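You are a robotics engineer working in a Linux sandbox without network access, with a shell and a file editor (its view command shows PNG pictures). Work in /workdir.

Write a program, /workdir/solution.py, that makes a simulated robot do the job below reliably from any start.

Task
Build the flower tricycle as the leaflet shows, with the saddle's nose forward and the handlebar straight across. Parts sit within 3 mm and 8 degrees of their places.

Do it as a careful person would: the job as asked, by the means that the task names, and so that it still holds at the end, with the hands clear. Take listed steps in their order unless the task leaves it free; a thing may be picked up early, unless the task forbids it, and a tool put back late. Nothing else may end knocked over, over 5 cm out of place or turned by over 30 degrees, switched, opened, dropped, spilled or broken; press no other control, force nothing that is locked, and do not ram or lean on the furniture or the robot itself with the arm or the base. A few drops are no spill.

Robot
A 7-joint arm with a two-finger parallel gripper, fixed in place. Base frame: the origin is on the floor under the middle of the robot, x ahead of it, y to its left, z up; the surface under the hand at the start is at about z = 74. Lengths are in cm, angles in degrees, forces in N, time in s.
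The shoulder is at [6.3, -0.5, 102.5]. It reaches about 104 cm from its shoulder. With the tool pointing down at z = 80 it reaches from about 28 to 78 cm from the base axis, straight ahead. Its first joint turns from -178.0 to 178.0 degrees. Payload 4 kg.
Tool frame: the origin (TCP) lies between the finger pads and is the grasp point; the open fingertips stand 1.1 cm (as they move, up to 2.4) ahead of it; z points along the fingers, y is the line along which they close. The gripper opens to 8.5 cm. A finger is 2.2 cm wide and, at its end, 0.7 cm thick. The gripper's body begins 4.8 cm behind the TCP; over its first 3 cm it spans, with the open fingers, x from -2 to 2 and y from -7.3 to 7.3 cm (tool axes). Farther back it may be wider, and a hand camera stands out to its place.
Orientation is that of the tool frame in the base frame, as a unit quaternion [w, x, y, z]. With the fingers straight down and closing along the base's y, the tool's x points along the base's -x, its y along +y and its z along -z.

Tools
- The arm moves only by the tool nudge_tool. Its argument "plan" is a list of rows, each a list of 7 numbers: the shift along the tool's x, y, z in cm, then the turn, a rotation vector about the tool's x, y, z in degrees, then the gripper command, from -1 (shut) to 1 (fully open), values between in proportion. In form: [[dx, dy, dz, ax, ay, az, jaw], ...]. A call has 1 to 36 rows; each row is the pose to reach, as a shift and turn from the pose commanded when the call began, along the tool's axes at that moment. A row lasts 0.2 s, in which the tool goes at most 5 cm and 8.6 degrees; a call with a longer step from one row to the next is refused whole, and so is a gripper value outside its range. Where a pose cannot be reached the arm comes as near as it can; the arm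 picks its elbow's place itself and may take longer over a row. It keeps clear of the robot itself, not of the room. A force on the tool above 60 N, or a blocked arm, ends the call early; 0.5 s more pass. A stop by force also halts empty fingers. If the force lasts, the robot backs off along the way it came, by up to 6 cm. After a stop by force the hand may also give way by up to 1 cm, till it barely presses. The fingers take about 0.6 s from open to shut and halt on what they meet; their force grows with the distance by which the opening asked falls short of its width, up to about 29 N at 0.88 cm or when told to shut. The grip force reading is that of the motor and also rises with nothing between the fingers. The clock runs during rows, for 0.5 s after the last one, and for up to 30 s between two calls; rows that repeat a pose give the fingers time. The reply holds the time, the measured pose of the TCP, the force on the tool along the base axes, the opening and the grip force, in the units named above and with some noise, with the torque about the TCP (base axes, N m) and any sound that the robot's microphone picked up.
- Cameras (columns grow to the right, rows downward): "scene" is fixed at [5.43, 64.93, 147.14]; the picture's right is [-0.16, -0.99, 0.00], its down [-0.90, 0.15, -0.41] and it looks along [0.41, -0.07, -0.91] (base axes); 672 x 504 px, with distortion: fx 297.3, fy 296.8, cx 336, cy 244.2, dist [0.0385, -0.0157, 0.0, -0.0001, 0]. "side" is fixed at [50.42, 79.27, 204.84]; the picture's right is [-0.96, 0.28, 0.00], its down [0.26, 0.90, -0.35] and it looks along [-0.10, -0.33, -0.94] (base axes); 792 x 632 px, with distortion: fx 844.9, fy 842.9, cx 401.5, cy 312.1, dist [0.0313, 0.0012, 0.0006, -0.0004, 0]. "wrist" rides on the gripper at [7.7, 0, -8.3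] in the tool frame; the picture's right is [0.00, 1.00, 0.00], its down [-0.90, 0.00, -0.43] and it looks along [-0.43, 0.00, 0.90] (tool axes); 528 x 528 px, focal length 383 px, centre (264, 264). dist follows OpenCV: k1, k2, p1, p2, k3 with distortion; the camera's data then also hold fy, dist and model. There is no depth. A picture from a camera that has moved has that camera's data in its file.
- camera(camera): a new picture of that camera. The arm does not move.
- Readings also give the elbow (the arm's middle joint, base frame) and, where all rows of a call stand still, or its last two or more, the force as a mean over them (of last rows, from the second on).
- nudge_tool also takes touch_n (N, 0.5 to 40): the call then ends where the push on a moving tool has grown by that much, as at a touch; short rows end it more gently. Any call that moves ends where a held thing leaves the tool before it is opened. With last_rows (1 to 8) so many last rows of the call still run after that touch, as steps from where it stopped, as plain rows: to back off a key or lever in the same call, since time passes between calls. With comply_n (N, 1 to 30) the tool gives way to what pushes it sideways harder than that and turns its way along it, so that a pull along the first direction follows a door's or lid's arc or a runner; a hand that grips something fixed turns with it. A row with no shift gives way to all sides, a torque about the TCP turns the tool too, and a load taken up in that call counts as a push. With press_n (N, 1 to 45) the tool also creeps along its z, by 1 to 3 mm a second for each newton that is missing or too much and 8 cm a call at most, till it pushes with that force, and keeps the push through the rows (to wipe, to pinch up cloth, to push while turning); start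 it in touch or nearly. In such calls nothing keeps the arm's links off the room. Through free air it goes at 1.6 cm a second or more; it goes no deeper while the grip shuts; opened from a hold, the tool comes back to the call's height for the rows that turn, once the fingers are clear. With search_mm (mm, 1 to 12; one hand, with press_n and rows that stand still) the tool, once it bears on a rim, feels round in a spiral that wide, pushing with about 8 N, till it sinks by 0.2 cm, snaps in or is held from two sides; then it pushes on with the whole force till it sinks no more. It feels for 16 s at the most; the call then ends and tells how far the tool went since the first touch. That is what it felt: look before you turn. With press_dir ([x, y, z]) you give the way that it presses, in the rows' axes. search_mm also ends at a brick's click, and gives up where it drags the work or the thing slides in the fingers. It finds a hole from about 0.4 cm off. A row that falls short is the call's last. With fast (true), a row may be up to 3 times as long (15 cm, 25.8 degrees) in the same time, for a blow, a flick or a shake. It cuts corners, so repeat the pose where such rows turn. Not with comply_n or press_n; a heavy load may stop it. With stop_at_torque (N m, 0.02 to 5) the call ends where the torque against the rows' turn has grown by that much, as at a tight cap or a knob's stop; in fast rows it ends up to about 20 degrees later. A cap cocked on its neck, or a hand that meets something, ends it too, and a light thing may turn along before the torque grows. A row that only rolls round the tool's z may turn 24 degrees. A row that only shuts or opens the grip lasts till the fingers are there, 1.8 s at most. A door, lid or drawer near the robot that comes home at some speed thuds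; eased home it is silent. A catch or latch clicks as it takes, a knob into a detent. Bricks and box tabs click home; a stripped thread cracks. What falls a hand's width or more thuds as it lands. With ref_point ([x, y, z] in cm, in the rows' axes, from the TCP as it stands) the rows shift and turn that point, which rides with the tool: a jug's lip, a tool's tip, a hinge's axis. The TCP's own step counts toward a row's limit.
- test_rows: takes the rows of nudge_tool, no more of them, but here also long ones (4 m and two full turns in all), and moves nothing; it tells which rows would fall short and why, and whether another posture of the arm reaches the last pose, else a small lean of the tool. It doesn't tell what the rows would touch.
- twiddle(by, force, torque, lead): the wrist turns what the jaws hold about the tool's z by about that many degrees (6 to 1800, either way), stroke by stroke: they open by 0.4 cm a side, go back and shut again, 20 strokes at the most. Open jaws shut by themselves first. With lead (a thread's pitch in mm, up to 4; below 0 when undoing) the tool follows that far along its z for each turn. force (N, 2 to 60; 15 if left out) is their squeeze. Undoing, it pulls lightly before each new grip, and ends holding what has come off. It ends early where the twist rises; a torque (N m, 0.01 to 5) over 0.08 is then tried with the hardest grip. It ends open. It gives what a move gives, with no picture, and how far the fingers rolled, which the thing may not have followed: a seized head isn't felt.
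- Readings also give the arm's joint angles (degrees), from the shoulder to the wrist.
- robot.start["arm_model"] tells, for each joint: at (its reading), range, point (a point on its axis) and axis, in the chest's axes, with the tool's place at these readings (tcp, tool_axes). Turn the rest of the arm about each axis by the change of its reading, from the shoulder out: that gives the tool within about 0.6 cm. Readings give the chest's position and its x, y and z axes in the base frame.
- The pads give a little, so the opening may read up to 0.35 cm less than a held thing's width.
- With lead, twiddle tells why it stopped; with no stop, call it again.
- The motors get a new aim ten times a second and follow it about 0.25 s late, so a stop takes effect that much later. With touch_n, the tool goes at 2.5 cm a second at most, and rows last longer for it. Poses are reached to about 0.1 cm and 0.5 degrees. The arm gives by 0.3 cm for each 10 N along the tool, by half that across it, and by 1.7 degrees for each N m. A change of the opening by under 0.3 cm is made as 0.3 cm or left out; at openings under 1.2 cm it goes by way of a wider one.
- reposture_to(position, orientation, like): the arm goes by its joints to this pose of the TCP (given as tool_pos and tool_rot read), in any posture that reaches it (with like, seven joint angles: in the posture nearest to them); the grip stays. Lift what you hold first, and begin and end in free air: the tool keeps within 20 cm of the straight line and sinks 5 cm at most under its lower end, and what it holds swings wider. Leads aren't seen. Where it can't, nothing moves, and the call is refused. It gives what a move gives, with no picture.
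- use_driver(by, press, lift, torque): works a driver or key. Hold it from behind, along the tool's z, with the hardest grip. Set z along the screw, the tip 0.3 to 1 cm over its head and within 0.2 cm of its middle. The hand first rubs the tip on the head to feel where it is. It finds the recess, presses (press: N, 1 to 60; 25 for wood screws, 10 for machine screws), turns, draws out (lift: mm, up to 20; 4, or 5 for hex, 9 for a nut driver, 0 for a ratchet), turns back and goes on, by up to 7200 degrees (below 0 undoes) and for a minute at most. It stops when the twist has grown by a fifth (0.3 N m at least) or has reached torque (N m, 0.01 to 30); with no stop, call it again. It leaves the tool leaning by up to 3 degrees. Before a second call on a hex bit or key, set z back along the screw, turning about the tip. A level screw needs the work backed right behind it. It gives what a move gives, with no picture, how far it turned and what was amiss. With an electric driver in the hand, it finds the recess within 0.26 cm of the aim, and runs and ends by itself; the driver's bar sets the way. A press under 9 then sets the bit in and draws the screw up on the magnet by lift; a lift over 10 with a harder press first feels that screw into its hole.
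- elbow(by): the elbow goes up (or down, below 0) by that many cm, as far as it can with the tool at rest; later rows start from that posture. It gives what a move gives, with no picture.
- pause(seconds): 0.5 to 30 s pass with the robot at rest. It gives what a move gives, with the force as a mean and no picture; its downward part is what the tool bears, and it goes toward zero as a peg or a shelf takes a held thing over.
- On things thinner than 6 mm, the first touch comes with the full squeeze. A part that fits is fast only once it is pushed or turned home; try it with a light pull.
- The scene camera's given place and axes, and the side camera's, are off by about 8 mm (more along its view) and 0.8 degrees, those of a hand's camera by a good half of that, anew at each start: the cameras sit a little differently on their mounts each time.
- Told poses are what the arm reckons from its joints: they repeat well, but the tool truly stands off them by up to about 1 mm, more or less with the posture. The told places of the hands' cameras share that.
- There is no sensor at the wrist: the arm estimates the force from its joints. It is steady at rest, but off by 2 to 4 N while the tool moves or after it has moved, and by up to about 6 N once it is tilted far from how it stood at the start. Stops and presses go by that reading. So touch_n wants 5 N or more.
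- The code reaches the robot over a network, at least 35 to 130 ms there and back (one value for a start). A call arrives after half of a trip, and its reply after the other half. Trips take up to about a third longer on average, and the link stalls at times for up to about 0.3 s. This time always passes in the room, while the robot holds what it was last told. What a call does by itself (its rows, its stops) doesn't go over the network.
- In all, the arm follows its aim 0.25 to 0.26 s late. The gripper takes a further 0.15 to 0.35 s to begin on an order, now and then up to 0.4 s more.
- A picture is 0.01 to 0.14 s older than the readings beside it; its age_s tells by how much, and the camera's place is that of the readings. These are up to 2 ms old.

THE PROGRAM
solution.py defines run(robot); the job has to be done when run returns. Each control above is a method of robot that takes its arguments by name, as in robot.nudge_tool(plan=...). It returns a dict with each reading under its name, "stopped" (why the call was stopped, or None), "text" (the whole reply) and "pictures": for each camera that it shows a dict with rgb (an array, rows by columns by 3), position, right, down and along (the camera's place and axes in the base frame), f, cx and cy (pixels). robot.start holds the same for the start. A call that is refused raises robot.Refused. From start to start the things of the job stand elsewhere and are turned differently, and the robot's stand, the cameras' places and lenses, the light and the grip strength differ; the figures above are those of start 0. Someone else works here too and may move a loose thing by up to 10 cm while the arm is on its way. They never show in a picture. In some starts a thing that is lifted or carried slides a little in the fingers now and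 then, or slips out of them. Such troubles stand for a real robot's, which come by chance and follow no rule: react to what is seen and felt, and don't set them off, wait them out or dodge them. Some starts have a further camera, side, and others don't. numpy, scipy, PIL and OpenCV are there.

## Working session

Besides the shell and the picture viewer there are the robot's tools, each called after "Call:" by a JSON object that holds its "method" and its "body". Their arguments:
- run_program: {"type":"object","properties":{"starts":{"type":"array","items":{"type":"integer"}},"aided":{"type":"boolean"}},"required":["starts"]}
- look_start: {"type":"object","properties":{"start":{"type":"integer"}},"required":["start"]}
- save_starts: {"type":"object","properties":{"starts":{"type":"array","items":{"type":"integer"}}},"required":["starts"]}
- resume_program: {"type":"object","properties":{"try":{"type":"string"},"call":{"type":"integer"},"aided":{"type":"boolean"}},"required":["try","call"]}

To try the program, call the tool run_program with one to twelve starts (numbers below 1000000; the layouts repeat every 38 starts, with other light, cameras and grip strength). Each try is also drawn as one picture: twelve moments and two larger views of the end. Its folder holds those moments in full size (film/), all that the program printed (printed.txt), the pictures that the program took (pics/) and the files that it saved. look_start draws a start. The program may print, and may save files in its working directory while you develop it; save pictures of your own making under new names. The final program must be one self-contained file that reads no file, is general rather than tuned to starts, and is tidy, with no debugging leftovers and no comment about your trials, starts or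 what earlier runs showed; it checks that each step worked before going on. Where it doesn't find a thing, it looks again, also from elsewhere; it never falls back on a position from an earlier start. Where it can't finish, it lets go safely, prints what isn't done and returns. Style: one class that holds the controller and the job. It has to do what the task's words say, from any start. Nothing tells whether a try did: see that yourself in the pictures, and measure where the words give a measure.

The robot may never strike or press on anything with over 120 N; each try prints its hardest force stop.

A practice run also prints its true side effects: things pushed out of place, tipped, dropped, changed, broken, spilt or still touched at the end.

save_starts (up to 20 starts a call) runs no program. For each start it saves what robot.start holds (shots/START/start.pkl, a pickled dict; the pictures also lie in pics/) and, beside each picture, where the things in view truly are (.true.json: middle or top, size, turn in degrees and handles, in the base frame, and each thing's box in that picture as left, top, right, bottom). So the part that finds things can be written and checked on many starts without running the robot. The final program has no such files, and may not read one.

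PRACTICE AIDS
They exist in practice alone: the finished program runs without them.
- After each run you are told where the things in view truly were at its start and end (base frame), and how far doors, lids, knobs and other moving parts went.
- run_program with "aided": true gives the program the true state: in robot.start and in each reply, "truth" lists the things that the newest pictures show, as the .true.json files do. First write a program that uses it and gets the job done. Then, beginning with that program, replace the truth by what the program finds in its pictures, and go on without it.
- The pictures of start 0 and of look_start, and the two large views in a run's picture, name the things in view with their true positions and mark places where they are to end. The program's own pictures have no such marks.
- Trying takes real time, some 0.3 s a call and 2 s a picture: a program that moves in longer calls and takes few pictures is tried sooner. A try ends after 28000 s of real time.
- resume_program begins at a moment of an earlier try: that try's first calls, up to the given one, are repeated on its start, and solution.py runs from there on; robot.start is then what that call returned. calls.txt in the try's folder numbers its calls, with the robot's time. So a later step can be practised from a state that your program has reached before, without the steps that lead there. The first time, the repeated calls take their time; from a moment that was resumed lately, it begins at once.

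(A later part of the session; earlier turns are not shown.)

```bash
cd /workdir && ls -la . dev && wc -l dev/*.py && cat dev/geo.py dev/kin.py
```

```text
.:
total 52
drwxr-xr-x  8 agent agent  4096 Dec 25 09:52 .
drwxr-xr-x 22 root  root   4096 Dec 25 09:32 ..
drwxr-xr-x 17 agent agent  4096 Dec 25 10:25 data
drwxr-xr-x  2 agent agent  4096 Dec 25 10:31 dev
drwxr-xr-x  2 agent agent  4096 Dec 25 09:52 pics
drwxr-xr-x 22 agent agent  4096 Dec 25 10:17 runs
drwxr-xr-x 40 agent agent  4096 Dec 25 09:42 shots
-rw-r--r--  1 agent agent 18092 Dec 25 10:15 solution.py
drwxr-xr-x  3 agent agent  4096 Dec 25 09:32 start0

dev:
total 196
drwxr-xr-x 2 agent agent  4096 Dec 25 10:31 .
drwxr-xr-x 8 agent agent  4096 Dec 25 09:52 ..
-rw-r--r-- 1 agent agent  4934 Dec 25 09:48 base.py
-rw-r--r-- 1 agent agent  3048 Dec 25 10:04 base2.py
-rw-r--r-- 1 agent agent   901 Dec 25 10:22 boot.py
-rw-r--r-- 1 agent agent  4252 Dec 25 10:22 cal.py
-rw-r--r-- 1 agent agent  1080 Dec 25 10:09 cal_fing.py
-rw-r--r-- 1 agent agent  2880 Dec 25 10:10 cal_fing2.py
-rw-r--r-- 1 agent agent  2846 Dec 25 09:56 cal_frame.py
-rw-r--r-- 1 agent agent  6530 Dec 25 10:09 cal_parts.py
-rw-r--r-- 1 agent agent   839 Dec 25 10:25 cal_strip.py
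-rw-r--r-- 1 agent agent  1360 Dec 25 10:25 cal_strip2.py
-rw-r--r-- 1 agent agent   848 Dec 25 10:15 e1.py
-rw-r--r-- 1 agent agent  8438 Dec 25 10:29 geo.py
-rw-r--r-- 1 agent agent  8579 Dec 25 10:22 geo_old.py
-rw-r--r-- 1 agent agent 19379 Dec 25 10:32 job.py
-rw-r--r-- 1 agent agent  5617 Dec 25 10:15 kin.py
-rw-r--r-- 1 agent agent  3041 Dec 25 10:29 lab.py
-rw-r--r-- 1 agent agent  2713 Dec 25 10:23 label.py
-rw-r--r-- 1 agent agent  1013 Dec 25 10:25 label2.py
-rw-r--r-- 1 agent agent 13673 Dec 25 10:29 models.py
-rw-r--r-- 1 agent agent   701 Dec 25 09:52 mont.py
-rw-r--r-- 1 agent agent  1550 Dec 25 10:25 palette.py
-rw-r--r-- 1 agent agent  3818 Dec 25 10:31 plan.py
-rw-r--r-- 1 agent agent   340 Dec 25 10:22 t1.py
-rw-r--r-- 1 agent agent   867 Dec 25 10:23 t2.py
-rw-r--r-- 1 agent agent   486 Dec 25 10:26 t3.py
-rw-r--r-- 1 agent agent   173 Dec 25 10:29 t4.py
-rw-r--r-- 1 agent agent  1729 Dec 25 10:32 t5.py
-rw-r--r-- 1 agent agent  2343 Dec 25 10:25 train.py
-rw-r--r-- 1 agent agent 12664 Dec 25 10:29 vision.py
    91 dev/base.py
    46 dev/base2.py
    13 dev/boot.py
    74 dev/cal.py
    18 dev/cal_fing.py
    43 dev/cal_fing2.py
    40 dev/cal_frame.py
    79 dev/cal_parts.py
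    15 dev/cal_strip.py
    16 dev/cal_strip2.py
    17 dev/e1.py
   202 dev/geo.py
   206 dev/geo_old.py
   370 dev/job.py
   110 dev/kin.py
    44 dev/lab.py
    37 dev/label.py
    14 dev/label2.py
   227 dev/models.py
    14 dev/mont.py
    25 dev/palette.py
    81 dev/plan.py
     7 dev/t1.py
     9 dev/t2.py
     7 dev/t3.py
     2 dev/t4.py
    23 dev/t5.py
    34 dev/train.py
   243 dev/vision.py
  2107 total
import functools
import math
from types import SimpleNamespace

import cv2
import numpy as np
from scipy.optimize import least_squares
from scipy.spatial import ConvexHull, cKDTree
from scipy.spatial.transform import Rotation

X, Y, Z = np.eye(3)


# ---------------------------------------------------------------- poses (4 x 4, cm and degrees)

def unit(v):
    v = np.asarray(v, float)
    return v / np.maximum(np.linalg.norm(v, axis=-1, keepdims=True), 1e-12)


def turn(vector):
    """The rotation matrix of a rotation vector."""
    return cv2.Rodrigues(np.radians(np.asarray(vector, float)))[0]


def turn_of(matrix):
    """The rotation vector of a rotation matrix."""
    return np.degrees(Rotation.from_matrix(matrix[:3, :3]).as_rotvec())


def pose(position=(0, 0, 0), rotation=None):
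    out = np.eye(4)
    out[:3, 3] = position
    if rotation is not None:
        out[:3, :3] = rotation if np.ndim(rotation) == 2 else turn(rotation)
    return out


def inverse(T):
    return pose(-T[:3, :3].T @ T[:3, 3], T[:3, :3].T)


def apply(T, points):
    return np.asarray(points, float) @ T[:3, :3].T + T[:3, 3]


def shifted(T, by):
    return pose(T[:3, 3] + by, T[:3, :3])


def axes_from(z, x_hint):
    z = unit(z)
    x = unit(np.asarray(x_hint, float) - z * np.dot(z, x_hint))
    return np.column_stack([x, np.cross(z, x), z])


def heading(degrees):
    return np.array([math.cos(math.radians(degrees)), math.sin(math.radians(degrees)), 0.0])


def bearing(v):
    return math.degrees(math.atan2(v[1], v[0]))


def angle(a, b):
    return math.degrees(math.acos(np.clip(np.dot(unit(a), unit(b)), -1, 1)))


def gap(A, B):
    """The distance and the angle between two poses."""
    cosine = (np.trace(A[:3, :3].T @ B[:3, :3]) - 1) / 2
    return np.linalg.norm(A[:3, 3] - B[:3, 3]), math.degrees(math.acos(np.clip(cosine, -1, 1)))


def between(A, B, share):
    return pose(A[:3, 3] + share * (B[:3, 3] - A[:3, 3]), A[:3, :3] @ turn(share * turn_of(inverse(A) @ B)))


# ---------------------------------------------------------------- shapes made of convex pieces

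def loft(rings, colour, drawn=True):
    """A convex piece through a stack of rings: its faces, and its edges with the faces beside them."""
    rings = np.asarray(rings, float)
    after = np.roll(rings, -1, 1)
    count = rings.shape[1]
    side = unit(np.cross(after[1:] - rings[:-1], rings[1:] - after[:-1]))
    caps = [unit(np.cross(rings[k], after[k]).sum(0)) for k in (0, -1)]
    normals = np.concatenate([np.tile(caps[0], (1, count, 1)), side, np.tile(caps[1], (1, count, 1))])
    anchors = np.concatenate([rings[:1], rings])
    normals *= np.sign(((anchors - rings.mean((0, 1))) * normals).sum(-1))[..., None]
    edges = np.concatenate([
        np.stack([rings, after, normals[:-1], normals[1:]], 2).reshape(-1, 4, 3),
        np.stack([rings[:-1], rings[1:], np.roll(normals[1:-1], 1, 1), normals[1:-1]], 2).reshape(-1, 4, 3)])
    planes = np.concatenate([normals, (normals * anchors).sum(-1, keepdims=True)], -1)
    planes = np.vstack([planes[0, :1], planes[1:-1].reshape(-1, 4), planes[-1, :1]])
    hubs = [np.tile(rings[k].mean(0), (1, count, 1)) for k in (0, -1)]
    closed = np.concatenate([hubs[0], rings, hubs[1]])
    onward = np.roll(closed, -1, 1)
    quads = np.stack([closed[:-1], onward[:-1], closed[1:], onward[1:], normals], 2).reshape(-1, 5, 3)
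    return SimpleNamespace(edges=edges if drawn else edges[:0], planes=planes, quads=quads, colour=colour,
                           crease=((edges[:, 2] * edges[:, 3]).sum(1) < 0.6)[:len(edges) * drawn])


def circle(count):
    angles = np.arange(count) * 2 * np.pi / count
    return np.column_stack([np.cos(angles), np.sin(angles), np.zeros(count)])


def lathe(profile, colour, at=(0, 0, 0), axis=Z, count=20, drawn=True):
    """A turned piece; the profile lists (place along the axis, radius)."""
    T = pose(at, axes_from(axis, X if abs(unit(axis)[0]) < 0.9 else Y))
    swell = 2 / (1 + math.cos(math.pi / count))
    return loft([apply(T, circle(count) * r * swell + h * Z) for h, r in profile], colour, drawn)


def rod(a, b, radius, colour, count=16):
    along = np.subtract(b, a)
    return lathe([(0, radius), (np.linalg.norm(along), radius)], colour, a, along, count)


def slab(outline, low, high, colour, drawn=True):
    return loft([[(x, y, z) for x, y in outline] for z in (low, high)], colour, drawn)


def box(xs, ys, zs, colour, drawn=True):
    return slab([(xs[0], ys[0]), (xs[1], ys[0]), (xs[1], ys[1]), (xs[0], ys[1])], *zs, colour, drawn)


def rounded(half_x, half_y, radius, steps=6):
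    """The outline of a rectangle with round corners."""
    return [np.array([sx * (half_x - radius), sy * (half_y - radius)]) + radius * heading(90 * (k + s / steps))[:2]
            for k, (sx, sy) in enumerate([(1, 1), (-1, 1), (-1, -1), (1, -1)]) for s in range(steps + 1)]


def hole(at, axis, radius, colour='hole', count=16):
    """The rim of a hole: edges that lie on a surface, with no body."""
    T = pose(at, axes_from(axis, X if abs(unit(axis)[0]) < 0.9 else Y))
    rim = apply(T, circle(count) * radius)
    normal = np.tile(T[:3, 2], (count, 1))
    return SimpleNamespace(edges=np.stack([rim, np.roll(rim, -1, 0), normal, normal], 1), planes=np.zeros((0, 4)),
                           quads=np.zeros((0, 5, 3)), colour=colour, crease=np.ones(count, bool))


def shape(pieces):
    """Joins pieces to one rigid shape."""
    solids = [p for p in pieces if len(p.planes)]
    corners = np.vstack([p.quads[:, :4].reshape(-1, 3) for p in solids])
    middle = (corners.min(0) + corners.max(0)) / 2
    return SimpleNamespace(
        pieces=pieces, corners=np.unique(corners.round(3), axis=0), middle=middle,
        radius=np.linalg.norm(corners - middle, axis=1).max(),
        edges=np.concatenate([p.edges for p in pieces]), crease=np.concatenate([p.crease for p in pieces]),
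        edge_colours=np.array([p.colour for p in pieces for _ in p.edges]),
        centres=np.vstack([np.tile(p.edges[:, :2].sum((0, 1)) / max(2 * len(p.edges), 1), (len(p.edges), 1)) for p in pieces]),
        planes=np.vstack([p.planes for p in solids]).astype(np.float32),
        firsts=np.cumsum([0] + [len(p.planes) for p in solids[:-1]]))


def hidden(body, points, eye, skin=0.03):
    """Which points the shape hides from the eye (all in the shape's frame)."""
    out = np.zeros(len(points), bool)
    rays = unit(points - eye)
    to_middle = body.middle - eye
    near = to_middle @ to_middle - (rays @ to_middle) ** 2 < body.radius ** 2
    if near.any():
        normals, offsets = body.planes[:, :3], body.planes[:, 3] - np.float32(skin)
        slope = (points[near] - eye).astype(np.float32) @ normals.T
        slope[slope == 0] = 1e-9
        meet = (offsets - normals @ eye.astype(np.float32)) / slope
        enter = np.maximum.reduceat(np.where(slope < 0, meet, 0), body.firsts, axis=1)
        leave = np.minimum.reduceat(np.where(slope > 0, meet, 1), body.firsts, axis=1)
        out[near] = (np.maximum(enter, 0) < np.minimum(leave, 1)).any(1)
    return out


def outline_of(body, eye, step):
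    """Evenly spaced points on the edges that the eye sees.

    Gives for each its edge, whether it lies on a piece's outline, its place, and the way across the edge."""
    a, b, left, right = body.edges.transpose(1, 0, 2)
    faces = (left * (eye - a)).sum(1) > 0, (right * (eye - a)).sum(1) > 0
    outer = faces[0] != faces[1]
    shown = np.flatnonzero(outer | (body.crease & faces[0]))
    lengths = np.linalg.norm(np.cross(unit(eye - a[shown]), unit(eye - b[shown])), axis=1) / step
    ends = np.cumsum(lengths)
    marks = np.arange(0.5, lengths.sum())
    which = np.minimum(np.searchsorted(ends, marks), len(ends) - 1)
    edge = shown[which]
    points = b[edge] + ((ends[which] - marks) / lengths[which])[:, None] * (a[edge] - b[edge])
    across = unit(np.cross(b[edge] - a[edge], points - eye))
    across *= np.where((across * (points - body.centres[edge])).sum(1, keepdims=True) < 0, -1, 1)
    seen = ~hidden(body, points, eye)
    return edge[seen], outer[edge][seen], points[seen], across[seen]


def sample(image, pixels):
    pixels = np.asarray(pixels, np.float32)
    return cv2.remap(image, pixels[..., 0], pixels[..., 1], cv2.INTER_LINEAR, borderMode=cv2.BORDER_REPLICATE)


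def inside(view, pixels, border=3):
    return ((pixels > border) & (pixels < np.array(view.rgb.shape[1::-1]) - 1 - border)).all(-1)


# ---------------------------------------------------------------- the arm

def euler_zyz(M):
    """Both sets of angles (a, b, c) with M = Rz(a) Ry(b) Rz(c)."""
    one = np.degrees(np.stack([np.arctan2(M[..., 1, 2], M[..., 0, 2]), np.arccos(np.clip(M[..., 2, 2], -1, 1)),
                               np.arctan2(M[..., 2, 1], -M[..., 2, 0])], -1))
    return one, (one * [1, -1, 1] + [360, 180, 360]) % 360 - 180


def arm_of(start):
    """Shoulder, link lengths and joint ranges, from the model that the robot gives."""
    model = start['arm_model']
    points = np.array(model['point']) @ np.array(start['chest axes']) + start['chest position']
    tcp = np.array(model['tcp']) @ np.array(start['chest axes']) + start['chest position']
    shoulder = np.array([*points[0, :2], points[1, 2]])
    return SimpleNamespace(shoulder=shoulder, upper=np.linalg.norm(points[3] - points[1]),
                           fore=np.linalg.norm(points[5] - points[3]), hand=np.linalg.norm(tcp - points[5]),
                           limits=np.array(model['range']))


def postures(arm, T, swivels):
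    """Joint angles [swivel, wrist branch, joint], elbows and wrist for a tool pose; None out of reach."""
    wrist = T[:3, 3] - arm.hand * T[:3, 2]
    reach = np.linalg.norm(wrist - arm.shoulder)
    if not 20 < reach < arm.upper + arm.fore - 0.3:
        return None
    line = (wrist - arm.shoulder) / reach
    along = (arm.upper ** 2 - arm.fore ** 2 + reach ** 2) / (2 * reach)
    up = unit(Z - line * line[2])
    swing = np.radians(swivels)[:, None]
    out = up * np.cos(swing) + np.cross(line, up) * np.sin(swing)
    elbows = arm.shoulder + along * line + math.sqrt(arm.upper ** 2 - along ** 2) * out
    upper, fore = (elbows - arm.shoulder) / arm.upper, (wrist - elbows) / arm.fore
    hinge = unit(np.cross(upper, fore))
    first, second = euler_zyz(np.stack([np.cross(hinge, upper), hinge, upper], -1))
    shoulder = np.where(np.abs(first[:, 2:]) < 110, first, second) * [1, 1, -1]
    bend = np.degrees(np.arccos((upper * fore).sum(1, keepdims=True)))
    rest = np.stack([np.cross(hinge, fore), hinge, fore], 1) @ T[:3, :3] * [-1, -1, 1]
    joints = np.stack([np.hstack([shoulder, bend, w * [-1, 1, -1]]) for w in euler_zyz(rest)], 1)
    return joints, elbows, wrist


def best_posture(arm, path):
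    """The easiest posture in which the arm can follow the poses: (cost, joint angles at each pose), or None."""
    swivels = np.arange(-60.0, 61, 10)
    found = [postures(arm, T, swivels) for T in path]
    if any(f is None for f in found):
        return None
    q = np.array([f[0] for f in found])
    room = np.minimum(q - arm.limits[:, 0], arm.limits[:, 1] - q).min(0)
    cost = (np.abs(swivels)[:, None] / 30) ** 2 + (np.maximum(0, 1 - room / [25, 20, 25, 20, 35, 15, 25]) ** 2).sum(-1) * 5
    cost += np.maximum(0, 1 - np.abs(q[..., 5]).min(0) / 25) ** 2 * 4 + (np.abs(q[..., 4]).max(0) / 120) ** 2
    cost += np.maximum(0, 1 - q[..., 3].min(0) / 35) ** 2 * 6
    if len(path) > 1:
        leap = np.abs(np.diff(q, axis=0))[..., 3:].max((0, 3))
        cost += np.where(leap > 70, np.inf, (leap / 50) ** 2)
    cost[room.min(-1) < 4] = np.inf
    cost[np.array([f[1][:, 2] for f in found]).min(0) < arm.shoulder[2] + 3] = np.inf
    k = np.unravel_index(cost.argmin(), cost.shape)
    return (cost[k], q[:, k[0], k[1]]) if np.isfinite(cost[k]) else None


def tool_at(arm, joints):
    """The tool's pose and the elbow's place for these joint angles."""
    q = np.asarray(joints, float)
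    upper = turn(Z * q[0]) @ turn(Y * q[1]) @ turn(-Z * q[2])
    fore = upper @ turn(Y * q[3])
    hand = fore @ turn(-Z * q[4]) @ turn(Y * q[5]) @ turn(-Z * q[6])
    elbow = arm.shoulder + arm.upper * upper[:, 2]
    return pose(elbow + arm.fore * fore[:, 2] + arm.hand * hand[:, 2], hand * [-1, -1, 1]), elbow


def tool_of(reading):
    w, x, y, z = reading['tool_rot']
    return pose(reading['tool_pos'], Rotation.from_quat([x, y, z, w]).as_matrix())


def fingertip(opening):
    """How far the fingertips stand ahead of the TCP; the fingers swing on links."""
    return math.sqrt(5.75 ** 2 - (opening / 2 - 0.55) ** 2) - 3.3


def hand_boxes(narrow, wide):
    """Boxes [low, high] in the tool frame that hold the hand while it opens from narrow to wide."""
    tip, root = fingertip(narrow), fingertip(wide)
    inner, outer = narrow / 2, wide / 2
    finger = [[(-1.1, inner, root - 3.75), (1.1, outer + 0.7, tip)],
              [(-0.9, inner + 0.7, root - 3.75), (0.9, outer + 1.35, tip - 0.6)],
              [(-1.5, inner, root - 4.4), (1.5, outer + 1.8, tip - 3.7)],
              [(-2.0, max(inner - 1.5, 0), root - 5.8), (2.0, outer + 3.3, tip - 4.3)],
              [(-2.0, max(inner - 3.0, 0), -9.6), (2.0, min(outer + 6.2, 7.4), tip - 5.7)]]
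    mirrored = [[(a[0], -b[1], a[2]), (b[0], -a[1], b[2])] for a, b in finger]
    body = [[(-2, -3, -8), (2, 3, -4.7)], [(-4.2, -4.2, -26), (4.2, 4.2, -7.8)], [(-7, -7, -36), (7, 7, -26)],
            [(-6, -2.2, -12), (-3, 2.2, -7.8)], [(3, -1.8, -12.5), (10, 1.8, -7.5)], [(3, -4.9, -17), (8.8, 4.9, -13.8)]]
    return np.array(finger + mirrored + body)


def corners_of(boxes):
    picks = np.array([[(k >> axis) & 1 for axis in range(3)] for k in range(8)])
    return np.where(picks, boxes[:, 1:], boxes[:, :1]).reshape(-1, 3)


def distance_to(boxes, points):
    """The distance from each box to the nearest of the points."""
    if not len(points):
        return np.full(len(boxes), 99.0)
    outside = np.maximum(np.maximum(boxes[:, :1] - points, points - boxes[:, 1:]), 0)
    return np.sqrt((outside ** 2).sum(-1).min(1))
```

```bash
cd /workdir && cat dev/models.py
```

```text
# ---------------------------------------------------------------- the kit (each part's z is along its peg or axis)

def peg(length, radius, tip, colour, drawn=True):
    return lathe([(-length, tip), (-length + 1.9 * (radius - tip), radius), (0, radius)], colour, drawn=drawn)


def knob(low, high, radius, below, above, colour, **placing):
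    """A cylinder with rounded edges."""
    return lathe([(low, radius - below), (low + 0.3 * below, radius - 0.3 * below), (low + below, radius),
                  (high - above, radius), (high - 0.3 * above, radius - 0.3 * above), (high, radius - above)],
                 colour, **placing)


REAR, FRONT, SEAT, HEAD = (-8.81, 0, 6.13), (8.72, 0, 6.02), (-2.0, 0, 10.8), (2.8, 0, 13.0)
BOARD, PLATFORM, PEG_Y, PIN_Y, HUB_Y, EYE_Y = 1.4, 7.9, 1.95, 7.61, 5.47, 2.6
HOLDER_TOP, BLOCK_TOP, RACK_PITCH, RACK_AXIS, REST_AXIS = 3.4, 2.42, 6.5, 5.1, 2.1


def frame_pieces():
    rear, front = np.array(REAR), np.array(FRONT)
    fork = np.array([HEAD[0], 0, 9.26])
    pieces = [slab(rounded(13.97, 6.75, 2.15), 0, BOARD, 'walnut'),
              lathe([(-8.6, 0.33), (-8.2, 0.5), (8.2, 0.5), (8.6, 0.33)], 'wood', rear, Y),
              rod(rear - 3.86 * Y, rear + 3.86 * Y, 0.77, 'gold'), rod((REAR[0], 0, BOARD), rear, 0.5, 'gold'),
              box((REAR[0] - 2, REAR[0] + 2), (-3.5, 3.5), (PLATFORM - 0.3, PLATFORM), 'pale'),
              rod((SEAT[0], 0, BOARD), SEAT, 0.68, 'gold'), hole(SEAT, Z, 0.365),
              rod((HEAD[0], 0, 8.7), HEAD, 0.68, 'gold'), hole(HEAD, Z, 0.365),
              rod(rear, (SEAT[0], 0, 6.2), 0.5, 'gold'), rod((SEAT[0], 0, 6.2), (HEAD[0], 0, 9.64), 0.5, 'gold'),
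              rod(fork - 2.6 * Y, fork + 2.6 * Y, 0.47, 'gold'),
              rod(front - 1.7 * Y, front - EYE_Y * Y, 1.12, 'gold', 24),
              rod(front + 1.7 * Y, front + 3.15 * Y, 1.12, 'gold', 24)]
    for side in (-1, 1):
        stud = np.array([REAR[0], side * PEG_Y, PLATFORM])
        pieces += [rod(stud, stud + Z, 0.32, 'wood'), hole(rear + [0, side * PIN_Y, 0.48], Z, 0.2),
                   rod(fork + side * 2.155 * Y, front + [-0.7, side * 2.155, 0.4], 0.395, 'gold'),
                   box(FRONT[0] + side * 2.81 + np.array([-0.45, 0.45]), (-1.36, 1.36), (BOARD, 2.0), 'walnut')]
    return pieces


def saddle_pieces():
    def outline(inset):
        arcs = [((1.9, 0.28), 0.27, 0, 71.5), ((-1.115, 0.68), 0.845, 71.5, 180),
                ((-1.115, -0.68), 0.845, 180, 288.5), ((1.9, -0.28), 0.27, 288.5, 360)]
        return [np.array(centre) + (radius - inset) * heading(a)[:2]
                for centre, radius, first, last in arcs for a in np.linspace(first, last, 5)]
    seat = [[(*p, z) for p in outline(inset)] for z, inset in [(0.65, 0.13), (0.78, 0), (1.62, 0), (1.76, 0.13)]]
    return [peg(2.0, 0.346, 0.22, 'wood'), lathe([(0, 0.605), (0.65, 0.605)], 'gold'), loft(seat, 'black')]


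def wheel_pieces():
    rim = lathe([(-0.69, 4.38), (-0.57, 4.49), (0.57, 4.49), (0.69, 4.38)], 'brown', count=48)
    faces = [lathe([(0.6, 3.76), (0.73, 3.76)], 'white', axis=side * Z, count=32) for side in (-1, 1)]
    return [rim, *faces, lathe([(-1.59, 1.0), (1.59, 1.0)], 'wood'), hole(1.59 * Z, Z, 0.56), hole(-1.59 * Z, -Z, 0.56)]


def rack_pieces():
    pieces = [box((-4.5, 4.5), (-9, 9), (0, 0.6), 'wood')]
    for k in (-1, 0, 1):
        pieces += [box((-3.3, 3.3), k * RACK_PITCH + side * np.array([0.78, 1.3]), (0.6, 2.0), 'wood', False)
                   for side in (-1, 1)]
    return pieces


def rest_pieces():
    """The axle's rest; the axle lies along x with the inner face of its head at x = 1.15."""
    pieces = [box((-4, 4), (-2, 2), (0, 0.3), 'wood'), box((1.8, 2.5), (-1.6, 1.6), (0.3, 1.1), 'wood', False),
              box((-2.95, -2.25), (-1.6, 1.6), (0.3, 1.6), 'wood', False)]
    return pieces + [box((x, x + 0.6), (side * 0.55, side * 1.05), (0.3, 2.2), 'wood', False)
                     for x in (-0.05, -3.55) for side in (-1, 1)]


def leaflet_pieces():
    """The leaflet leans back along its y."""
    sheet = [[(-21, y, z), (21, y, z), (21, y + 0.2, z), (-21, y + 0.2, z)] for y, z in [(-9.65, 0), (3.8, 26.5)]]
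    prop = [[(-15, a, z), (15, a, z), (15, b, z), (-15, b, z)] for a, b, z in [(-8, 9.65, 0), (0.5, 1.0, 19)]]
    return [loft(sheet, 'print'), loft(prop, 'white', False)]


def finger_shape(opening):
    """What the hand's camera sees of the fingers."""
    return shape([box(*b.T, 'black', False) for b in hand_boxes(opening, opening)[:10]])


def strip_shape(opening):
    """The light strips on the edges of the finger pads, on which the hand's camera is checked."""
    tip = fingertip(opening)
    return shape([box((1.1, 1.11), side * (opening / 2 + np.array([0.19, 0.7])), (tip - 3.76, tip - 0.33), 'any')
                  for side in (-1, 1)])


def surface_of(body, spacing):
    """Points spread over the outside of a shape, with their normals and colours; each stands for spacing squared."""
    chance = np.random.default_rng(0)
    points, normals, colours = [], [], []
    for piece in body.pieces:
        if not len(piece.quads):
            continue
        a, b, c, d, normal = piece.quads.transpose(1, 0, 2)
        ends = np.cumsum(np.linalg.norm(np.cross(d - a, c - b), axis=1) / 2) / spacing ** 2
        k = np.searchsorted(ends, np.arange(0.5, ends[-1]))
        order = np.arange(len(k))[:, None] + chance.integers(1000)
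        u, v = order * 0.7548777 % 1, order * 0.5698403 % 1
        first, second = (np.linalg.norm(e[k], axis=1, keepdims=True) + 1e-6 for e in (b - a, d - c))
        v = (np.sqrt(first ** 2 + v * (second ** 2 - first ** 2) + 1e-12) - first + 1e-6 * v) / (second - first + 1e-6)
        v = np.clip(np.where(np.abs(second - first) < 1e-3, order * 0.5698403 % 1, v), 0, 1)
        points.append((a[k] + u * (b - a)[k]) * (1 - v) + (c[k] + u * (d - c)[k]) * v)
        normals.append(normal[k])
        colours += [piece.colour] * len(k)
    points, normals = np.vstack(points), np.vstack(normals)
    depth = np.maximum.reduceat((points + 0.01 * normals) @ body.planes[:, :3].T - body.planes[:, 3], body.firsts, axis=1)
    outside = depth.min(1) > 0
    return SimpleNamespace(points=points[outside], normals=normals[outside], colours=np.array(colours)[outside],
                           area=spacing ** 2)


def rest_pose(body, up, height=None, yaws=range(0, 360, 15), handy=False):
    """A way to lie on a level top at z = 0: the direction in the shape that points up, and its origin's height.

    Where the shape's z isn't upright, its peg points along x. Parts are put aside only in handy rests."""
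    up = unit(up)
    rotation = axes_from(up, -Z if abs(up[2]) < 0.99 else X).T
    lowest = (body.corners @ up).min()
    return SimpleNamespace(pose=pose(Z * (-lowest if height is None else height), rotation), up=up, yaws=yaws, handy=handy)


def leaning(way, degrees):
    return np.asarray(way) * math.sin(math.radians(degrees)) + Z * math.cos(math.radians(degrees))


def flat_grip(middle, closing, width, across, sizes, cost=0.0):
    """A grip on two opposite faces; the patch is what the pads should cover, across and along them."""
    grid = np.linspace(-1, 1, 5)
    patch = [a * sizes[0] * np.asarray(across) + b * sizes[1] * np.cross(closing, across) for a in grid for b in grid]
    return SimpleNamespace(middle=np.array(middle, float), closing=np.array(closing, float), width=width,
                           patch=np.array(patch), cost=cost)


def rod_grips(middle, axis, width, half_length, cost=0.0):
    """The grips from all sides on a round piece."""
    return [flat_grip(middle, turn(axis * spin) @ X, width, axis, (half_length, 0), cost) for spin in range(0, 180, 15)]


def describe_handling(kit):
    """Adds the key colours and their area, the rests, the grips, and the turns that leave each part the same."""
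    half, once, side = range(0, 180, 15), [0], heading(71.5)
    flanks = [-side, -side * [1, -1, 1]]
    spins, halves = [pose(rotation=Z * a) for a in range(0, 360, 15)], [np.eye(4), pose(rotation=Z * 180)]
    handling = {
        'leaflet': (['print'], 500, [dict(up=Z)], [], []),
        'frame': (['walnut'], 250, [dict(up=Z)], [], []),
        'block': (['wood'], 250, [dict(up=Z, yaws=half)], [], []),
        'rack': (['wood'], 70, [dict(up=Z, yaws=half)], [], []),
        'rest': (['wood'], 16, [dict(up=Z)], [], []),
        'wheel': (['brown', 'white'], 20,
                  [dict(up=X, height=RACK_AXIS, yaws=half), dict(up=X, yaws=half), dict(up=Z, yaws=once),
                   dict(up=leaning(X, 15), yaws=range(0, 360, 30))],
                  [flat_grip(3.25 * heading(a), Z, 1.46, heading(a), (0.9, 0.8)) for a in range(0, 360, 15)]
                  + [g for z in (-1.2, 1.2) for g in rod_grips(z * Z, Z, 2.0, 0.35, 4)],
                  [flip @ spin for flip in (np.eye(4), pose(rotation=X * 180)) for spin in spins]),
        'pin': (['red'], 2.5,
                [dict(up=X, handy=True), dict(up=Z, height=BLOCK_TOP, yaws=once), dict(up=Z, yaws=once),
                 dict(up=-Z, yaws=once)], rod_grips(1.55 * Z, Z, 1.58, 0.43), spins),
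        'axle': (['blue'], 3.4, [dict(up=X, height=REST_AXIS), dict(up=leaning(X, 83), handy=True), dict(up=-Z, yaws=once)],
                 rod_grips(1.05 * Z, Z, 1.99, 0.5), spins),
        'holder': (['moss', 'gold'], 26,
                   [dict(up=Z, yaws=half, handy=True), dict(up=X), dict(up=-Z, yaws=half)],
                   [flat_grip(2.3 * Z, X, 3.86, Y, (0.8, 0.9)), flat_grip(1.1 * Z, X, 3.86, Y, (0.8, 0.9), 1),
                    flat_grip(1.7 * Z, Y, 7.7, X, (0.1, 1.0), 4)], halves),
        'rose': (['rose', 'stem'], 9.5,
                 [dict(up=Z, yaws=once), dict(up=Z, height=BLOCK_TOP, yaws=once), dict(up=-Z, yaws=once),
                  dict(up=leaning(X, 64), handy=True), dict(up=leaning(X, 85), handy=True)],
                 rod_grips(1.5 * Z, Z, 3.5, 0.55), spins),
        'saddle': (['black'], 6.5,
                   [dict(up=Z, height=BLOCK_TOP), dict(up=-Z), dict(up=X, handy=True), dict(up=-X)]
                   + [dict(up=leaning(flank, tilt), handy=tilt == 90) for flank in flanks for tilt in (90, 72)],
                   [flat_grip((0.105, 0, 1.2), X, 4.13, Y, (0.28, 0.42)),
                    flat_grip((-1.115, 0, 1.2), Y, 3.05, X, (0, 0.42), 1),
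                    *[flat_grip((*at, 1.2), Z, 1.11, X, (0.3, 0.3), 3) for at in [(1.5, 0), (-1.2, 1), (-1.2, -1)]]],
                   [np.eye(4)]),
        'handlebar': (['gold'], 9,
                      [dict(up=Z, height=BLOCK_TOP, yaws=half), dict(up=X, handy=True)],
                      [flat_grip(3.1 * Z, X, 1.18, Y, (0.8, 0.5)), *rod_grips(1.4 * Z, Z, 1.19, 0.8, 3)], halves)}
    for kind, (keys, area, rests, grips, alike) in handling.items():
        body = kit[kind]
        body.keys, body.key_area, body.grips, body.alike, body.round = keys, area, grips, alike, len(alike) > 2
        body.rests = [rest_pose(body, **rest) for rest in rests]


def make_kit():
    caps = [knob(3.16, 4.38, 0.72, 0.1, 0.25, 'white', at=3.39 * Z, axis=side * Y) for side in (-1, 1)]
    kit = {
        'frame': frame_pieces(), 'wheel': wheel_pieces(), 'saddle': saddle_pieces(), 'rack': rack_pieces(),
        'rest': rest_pieces(), 'leaflet': leaflet_pieces(),
        'pin': [peg(1.7, 0.175, 0.06, 'brass'), lathe([(0, 0.405), (0.71, 0.405)], 'red'),
                knob(0.71, 2.29, 0.79, 0.41, 0.31, 'red')],
        'axle': [peg(5.2, 0.503, 0.27, 'wood'), knob(0, 1.87, 0.995, 0.4, 0.3, 'blue')],
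        'rose': [peg(2.0, 0.335, 0.19, 'stem'), lathe([(0, 0.6), (0.4, 1.12)], 'stem'),
                 lathe([(0.4, 1.05), (0.6, 1.3), (0.95, 1.57), (1.99, 1.78), (2.4, 0.85)], 'rose')],
        'holder': [slab(rounded(1.93, 3.85, 1.88), 0, HOLDER_TOP - 0.05, 'gold'),
                   slab(rounded(1.75, 3.68, 1.72), HOLDER_TOP - 0.1, HOLDER_TOP, 'moss', False),
                   hole((0, PEG_Y, HOLDER_TOP), Z, 0.38), hole((0, -PEG_Y, HOLDER_TOP), Z, 0.38)],
        'handlebar': [peg(2.0, 0.346, 0.22, 'wood'), rod((0, 0, 0), 3.39 * Z, 0.595, 'gold'),
                      rod((0, -3.16, 3.39), (0, 3.16, 3.39), 0.585, 'gold'), *caps],
        'block': [box((-10, 10), (-7, 7), (0, BLOCK_TOP), 'wood')]}
    kit = {kind: shape(pieces) for kind, pieces in kit.items()}
    for body in kit.values():
        body.skin = surface_of(body, body.radius / 14)
        body.cloud = np.vstack([surface_of(body, max(0.3, body.radius / 30)).points, body.corners])
    describe_handling(kit)
    return kit


def make_slots():
    """The leaflet's steps in their order: the part's seat on its host, the way it goes in, and how far."""
    def slot(name, kind, place, axis, way, stroke, host='frame'):
        return SimpleNamespace(name=name, kind=kind, seat=pose(place, axes_from(axis, X)), way=np.array(way, float),
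                               stroke=stroke, host=host, part=None)
    rear, front, sides = np.array(REAR), np.array(FRONT), (('left', 1), ('right', -1))
    return [*[slot(f'{name} rear wheel', 'wheel', rear + side * HUB_Y * Y, Y, -side * Y, 4.7) for name, side in sides],
            *[slot(f'{name} linchpin', 'pin', rear + [0, side * PIN_Y, 0.5], Z, -Z, 1.7) for name, side in sides],
            slot('front wheel', 'wheel', (FRONT[0], 0, BOARD + 4.49), Y, -Z, 2.3),
            slot('front axle', 'axle', front - EYE_Y * Y, -Y, Y, 5.2),
            slot('flower holder', 'holder', (REAR[0], 0, PLATFORM), Z, -Z, 1.0),
            *[slot(f'{name} rose', 'rose', (0, side * PEG_Y, HOLDER_TOP), Z, -Z, 2.0, 'holder') for name, side in sides],
            slot('saddle', 'saddle', SEAT, Z, -Z, 2.0), slot('handlebar', 'handlebar', HEAD, Z, -Z, 2.0)]
```

```bash
cd /workdir && cat dev/vision.py
```

```text
# ---------------------------------------------------------------- what the pictures show

def tones_of(rgb):
    """Each pixel as the logarithms of red over green, blue over green, and green."""
    red, green, blue = np.log(cv2.GaussianBlur(rgb.astype(np.float32), (0, 0), 0.6) + 10).transpose(2, 0, 1)
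    return np.dstack([red - green, blue - green, green])


def table_tones(rgb):
    """The tones of the pixels that have the table's pale green."""
    tones = tones_of(rgb)[::4, ::4].reshape(-1, 3)
    greenness = -(tones[:, 0] + tones[:, 1]) / 2
    return tones[(greenness > 0.04) & (greenness < 0.13) & (np.abs(tones[:, 0] - tones[:, 1]) < 0.17) & (tones[:, 2] > 4.4)]


def colour_maps(rgb, table_tone):
    """For each colour, how well each pixel fits it, from 0 to 255 (no other colour fits better)."""
    tones = tones_of(rgb) - np.float32(table_tone)
    misfit = {}
    for name, mean, (a, b, c, d, e, f) in PALETTE:
        whitened = cv2.transform(tones - np.float32(mean), np.float32([[a, b, c], [0, d, e], [0, 0, f]]))
        value = cv2.transform(whitened * whitened, np.full((1, 3), 0.5)) - math.log(a * d * f)
        misfit[name] = np.minimum(misfit.get(name, value), value)
    least = np.minimum.reduce([*misfit.values(), np.full(rgb.shape[:2], ODD_COLOUR, np.float32)])
    maps = {name: (255 * np.exp((least - value) / 2.5)).astype(np.uint8) for name, value in misfit.items()}
    grey = cv2.GaussianBlur(tones[..., 2], (0, 0), 1.0)
    busy = cv2.blur((grey < cv2.dilate(grey, np.ones((5, 5))) - 0.12).astype(np.float32), (41, 41))
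    light = cv2.blur(np.float32(maps['white'] > 100), (41, 41))
    maps['print'] = np.uint8((busy > 0.12) & (light > 0.3) & (cv2.blur(maps['table'], (5, 5)) < 200)) * 255
    return maps


def camera_pose(picture):
    left, _, right = np.linalg.svd(np.column_stack([picture['right'], picture['down'], picture['along']]))
    return pose(picture['position'], left @ right)


def view_of(picture, table_tone):
    """A picture of the hand's camera, made ready for measuring."""
    rgb = picture['rgb']
    return SimpleNamespace(rgb=rgb, soft=cv2.GaussianBlur(rgb.astype(np.float32), (0, 0), 0.7), focal=picture['f'],
                           centre=np.array([picture['cx'], picture['cy']]) - 0.5, colours=colour_maps(rgb, table_tone),
                           camera=camera_pose(picture), blockers=[], free=np.ones(rgb.shape[:2], np.uint8))


def pixels_of(view, points):
    seen = apply(inverse(view.camera), points)
    return seen[..., :2] / np.maximum(seen[..., 2:], 1e-3) * view.focal + view.centre


def ray_of(view, pixel):
    return view.camera[:3, :3] @ unit([*((pixel - view.centre) / view.focal), 1])


def cover(view, things):
    """Where the view is free of these (shape, pose) pairs."""
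    free = np.ones(view.rgb.shape[:2], np.uint8)
    for body, T in things:
        for piece in body.pieces:
            points = apply(T, piece.quads[:, :4].reshape(-1, 3))
            points = points[(points - view.camera[:3, 3]) @ view.camera[:3, 2] > 1.5]
            if len(points):
                cv2.fillConvexPoly(free, cv2.convexHull(pixels_of(view, points).round().astype(np.int32)), 0)
    return free


def unblocked(view, points, others, margin):
    clear = np.ones(len(points), bool)
    for body, T in [*view.blockers, *others]:
        back = inverse(T)
        clear[clear] = ~hidden(body, apply(back, points[clear]), apply(back, view.camera[:3, 3]), -margin)
    return clear


def skin_seen(body, T, view):
    """The points of the skin that face the camera unhidden, the area in pixels that each covers, and its colour."""
    skin, eye = body.skin, apply(inverse(T), view.camera[:3, 3])
    to_eye = eye - skin.points
    far = np.linalg.norm(to_eye, axis=1)
    areas = (to_eye * skin.normals).sum(1) / far ** 3 * skin.area * view.focal ** 2
    shown = areas > 0
    shown[shown] = ~hidden(body, skin.points[shown], eye)
    return apply(T, skin.points[shown]), areas[shown], skin.colours[shown]


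def colour_fits(view, points, colours):
    """How well the picture has these colours at the points [..., point, 3], and which of them are in view."""
    pixels = pixels_of(view, points)
    shown = inside(view, pixels, 0)
    columns, rows = np.moveaxis(np.where(shown[..., None], pixels + 0.5, 0).astype(int), -1, 0)
    fits = np.zeros(shown.shape)
    for colour in set(colours):
        own = colours == colour
        fits[..., own] = view.colours[colour][rows[..., own], columns[..., own]] / 255
    return fits, shown & (view.free[rows, columns] > 0)


def likeness(body, T, view, others=()):
    """The share of the shape that the view shows, and the share of that which has the right colours."""
    points, areas, colours = skin_seen(body, T, view)
    fits, shown = colour_fits(view, points, colours)
    shown[shown] = unblocked(view, points[shown], others, -0.05)
    return (areas @ shown) / max(areas.sum(), 1e-6), (areas @ (shown * fits)) / max(areas @ shown, 1e-6)


def evidence(body, T, views, shifts):
    """For each shift of the pose, the pixels that speak for the shape less those that speak against it."""
    total = np.zeros(len(shifts))
    for view in views:
        points, areas, colours = skin_seen(body, T, view)
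        fits, shown = colour_fits(view, points + shifts[:, None], colours)
        total += (shown * (fits - 0.4)) @ areas
    return total


def turned(body, T, vector):
    """The pose turned about the shape's middle."""
    middle = apply(T, body.middle)
    return pose(middle, vector) @ shifted(T, -middle)


def lattice(count, first=X, second=Y):
    steps = range(-count, count + 1)
    return np.array([a * first + b * second for a in steps for b in steps])


def climb(body, T, views, step, swing, plane=(X, Y)):
    """Slides and turns a pose in a plane to where the colours fit best: (evidence, pose)."""
    grid = lattice(2, *plane)
    for _ in range(3):
        turns = [turned(body, T, np.cross(*plane) * by) for by in (0, -swing, swing)]
        scores = np.array([evidence(body, A, views, grid * step) for A in turns])
        k, shift = np.unravel_index(scores.argmax(), scores.shape)
        T, step, swing = shifted(turns[k], grid[shift] * step), step / 2, swing / 2
    return scores.max(), T


def patches_of(view, colours, free, scale):
    """The middles and areas of the patches of these colours; scale is in pixels to the cm."""
    mask = np.uint8(np.maximum.reduce([view.colours[c] for c in colours]) > 200) * free
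    mask = cv2.morphologyEx(mask, cv2.MORPH_OPEN, np.ones((3, 3)))
    mask = cv2.morphologyEx(mask, cv2.MORPH_CLOSE, np.ones((int(scale / 8) * 2 + 3,) * 2))
    _, _, stats, middles = cv2.connectedComponentsWithStats(mask)
    return list(zip(middles[1:], stats[1:, 4]))


def on_level(view, pixel, height):
    """Where the pixel's ray comes down to this height."""
    ray, eye = ray_of(view, pixel), view.camera[:3, 3]
    return eye + ray * (height - eye[2]) / min(ray[2], -0.05)


def match(body, floors, view, pixel, views, wide=2):
    """The poses that fit best for a shape whose key colours show at this pixel, with their rests."""
    step = body.radius / 9
    grid = lattice(wide) * step
    found = []
    for rest in body.rests:
        tried = []
        for floor in floors:
            for yaw in rest.yaws:
                T = pose(Z * floor, Z * yaw) @ rest.pose
                T = shifted(T, on_level(view, pixel, T[2, 3]) - T[:3, 3])
                points, areas, colours = skin_seen(body, T, view)
                weights = areas * (np.isin(colours, body.keys) + 1e-3)
                key = weights @ points / weights.sum()
                T = shifted(T, on_level(view, pixel, key[2]) - key)
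                scores = evidence(body, T, views, grid)
                tried.append((scores.max(), shifted(T, grid[scores.argmax()]), rest))
        found += sorted(tried, key=lambda f: -f[0])[:2]
    found = sorted(found, key=lambda f: -f[0])[:6]
    found = sorted([(*climb(body, T, views, step / 2, 8), rest) for _, T, rest in found], key=lambda f: -f[0])
    return [(T, rest) for score, T, rest in found[:4] if score > max(0.7 * found[0][0], 0)]


def edge_offsets(view, pixels, normals, colours, outer, reach):
    """How far along each normal the picture has the edge, and how clear it is there.

    The normals point away from the shape; at its outline (outer) the shape's colour has to end at the edge."""
    steps = np.arange(-reach - 2.5, reach + 2.51, 0.5)
    lines = pixels[:, None] + steps[:, None] * normals[:, None]
    along = normals[:, None, ::-1] * [1, -1]
    profile = sum(sample(view.soft, lines + k * along) for k in (-1, 0, 1)) / 3
    slope = np.linalg.norm(profile[:, 6:-4] - profile[:, 4:-6], axis=2)
    own = np.ones(lines.shape[:2])
    for colour in set(colours) & set(view.colours):
        own[colours == colour] = sample(view.colours[colour], lines[colours == colour]) / 255
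    within, without = (own[:, :-10] + own[:, 2:-8]) / 2, (own[:, 10:] + own[:, 8:-2]) / 2
    plausible = np.where(outer[:, None], (0.15 + within) * (1.3 - without), 0.6 * (0.15 + np.maximum(within, without)))
    steps = steps[5:-5]
    merit = np.sqrt(slope) * plausible * np.exp(-0.5 * (steps / (0.8 * reach)) ** 2)
    merit = np.where((slope[:, 1:-1] >= slope[:, 2:]) & (slope[:, 1:-1] > slope[:, :-2]), merit[:, 1:-1], 0)
    k, line = merit.argmax(1) + 1, np.arange(len(merit))
    before, peak, after = slope[line, k - 1], slope[line, k], slope[line, k + 1]
    offsets = steps[k] + 0.25 * np.clip((before - after) / np.minimum(before - 2 * peak + after, -1e-6), -2, 2)
    return offsets, np.clip((peak - 3) / 9, 0, 1) * np.clip(2 * plausible[line, k], 0, 1) * (merit.max(1) > 0)


def edge_rows(body, T, view, reach, others):
    """For points on the shape's edges: their places, how a small move shifts them, their offsets and weights."""
    eye = view.camera[:3, 3]
    size = body.radius * view.focal / np.linalg.norm(apply(T, body.middle) - eye)
    edge, outer, points, outward = outline_of(body, apply(inverse(T), eye), np.clip(size / 25, 1.5, 4) / view.focal)
    points, outward = apply(T, points), outward @ T[:3, :3].T
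    pixels, depths = pixels_of(view, points), (points - eye) @ view.camera[:3, 2]
    shown = inside(view, pixels, reach + 3) & (depths > 3)
    shown[shown] = unblocked(view, points[shown], others, 0.06)
    if not shown.any():
        return np.zeros((0, 3)), np.zeros((0, 6)), np.zeros(0), np.zeros(0)
    edge, outer, points, outward, pixels, depths = (a[shown] for a in (edge, outer, points, outward, pixels, depths))
    across = outward @ view.camera[:3, :2]
    offsets, weights = edge_offsets(view, pixels, unit(across), body.edge_colours[edge], outer, reach)
    pull = outward * (view.focal / depths / np.linalg.norm(across, axis=1))[:, None]
    return points, np.hstack([pull, np.radians(np.cross(points - apply(T, body.middle), pull))]), offsets, weights


def difference(body, A, B):
    """The shift of the shape's middle and the turn that lead from pose B to pose A."""
    return np.concatenate([apply(A, body.middle) - apply(B, body.middle), turn_of(A[:3, :3] @ B[:3, :3].T)])


def fit(body, guess, views, spread, reaches, others=(), focus=None, expected=None):
    """Moves a pose till the shape's edges lie on those of the views.

    spread tells how far the pose may be from the expected one (three shifts, three turns, or their covariance).
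    Edges near the point focus count most. Gives the pose, its covariance, and how many edge points were found
    (support) as a share of those in view (agreement)."""
    prior = np.linalg.inv(np.diag(np.square(spread)) if np.ndim(spread) == 1 else spread)
    expected, T = guess if expected is None else expected, guess
    for reach in reaches:
        points, rows, offsets, clear = map(np.concatenate, zip(*[edge_rows(body, T, v, reach, others) for v in views]))
        base = clear / 4 if focus is None else clear / 4 / (1 + (np.linalg.norm(points - focus, axis=1) / 5) ** 2)
        stray, move = difference(body, T, expected), np.zeros(6)
        for width in (1, 0.5, 0.3, 0.2, 0.2):
            weights = base / (1 + ((offsets - rows @ move) / max(0.6, reach * width)) ** 2) ** 2
            information = rows.T @ (rows * weights[:, None]) + prior
            move = np.linalg.solve(information, rows.T @ (weights * offsets) - prior @ stray)
        T = shifted(turned(body, T, move[3:]), move[:3])
    support = clear @ np.exp(-0.5 * (offsets - rows @ move) ** 2)
    return SimpleNamespace(pose=T, covariance=np.linalg.inv(information), support=support,
                           agreement=support / max(len(clear), 1))
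```

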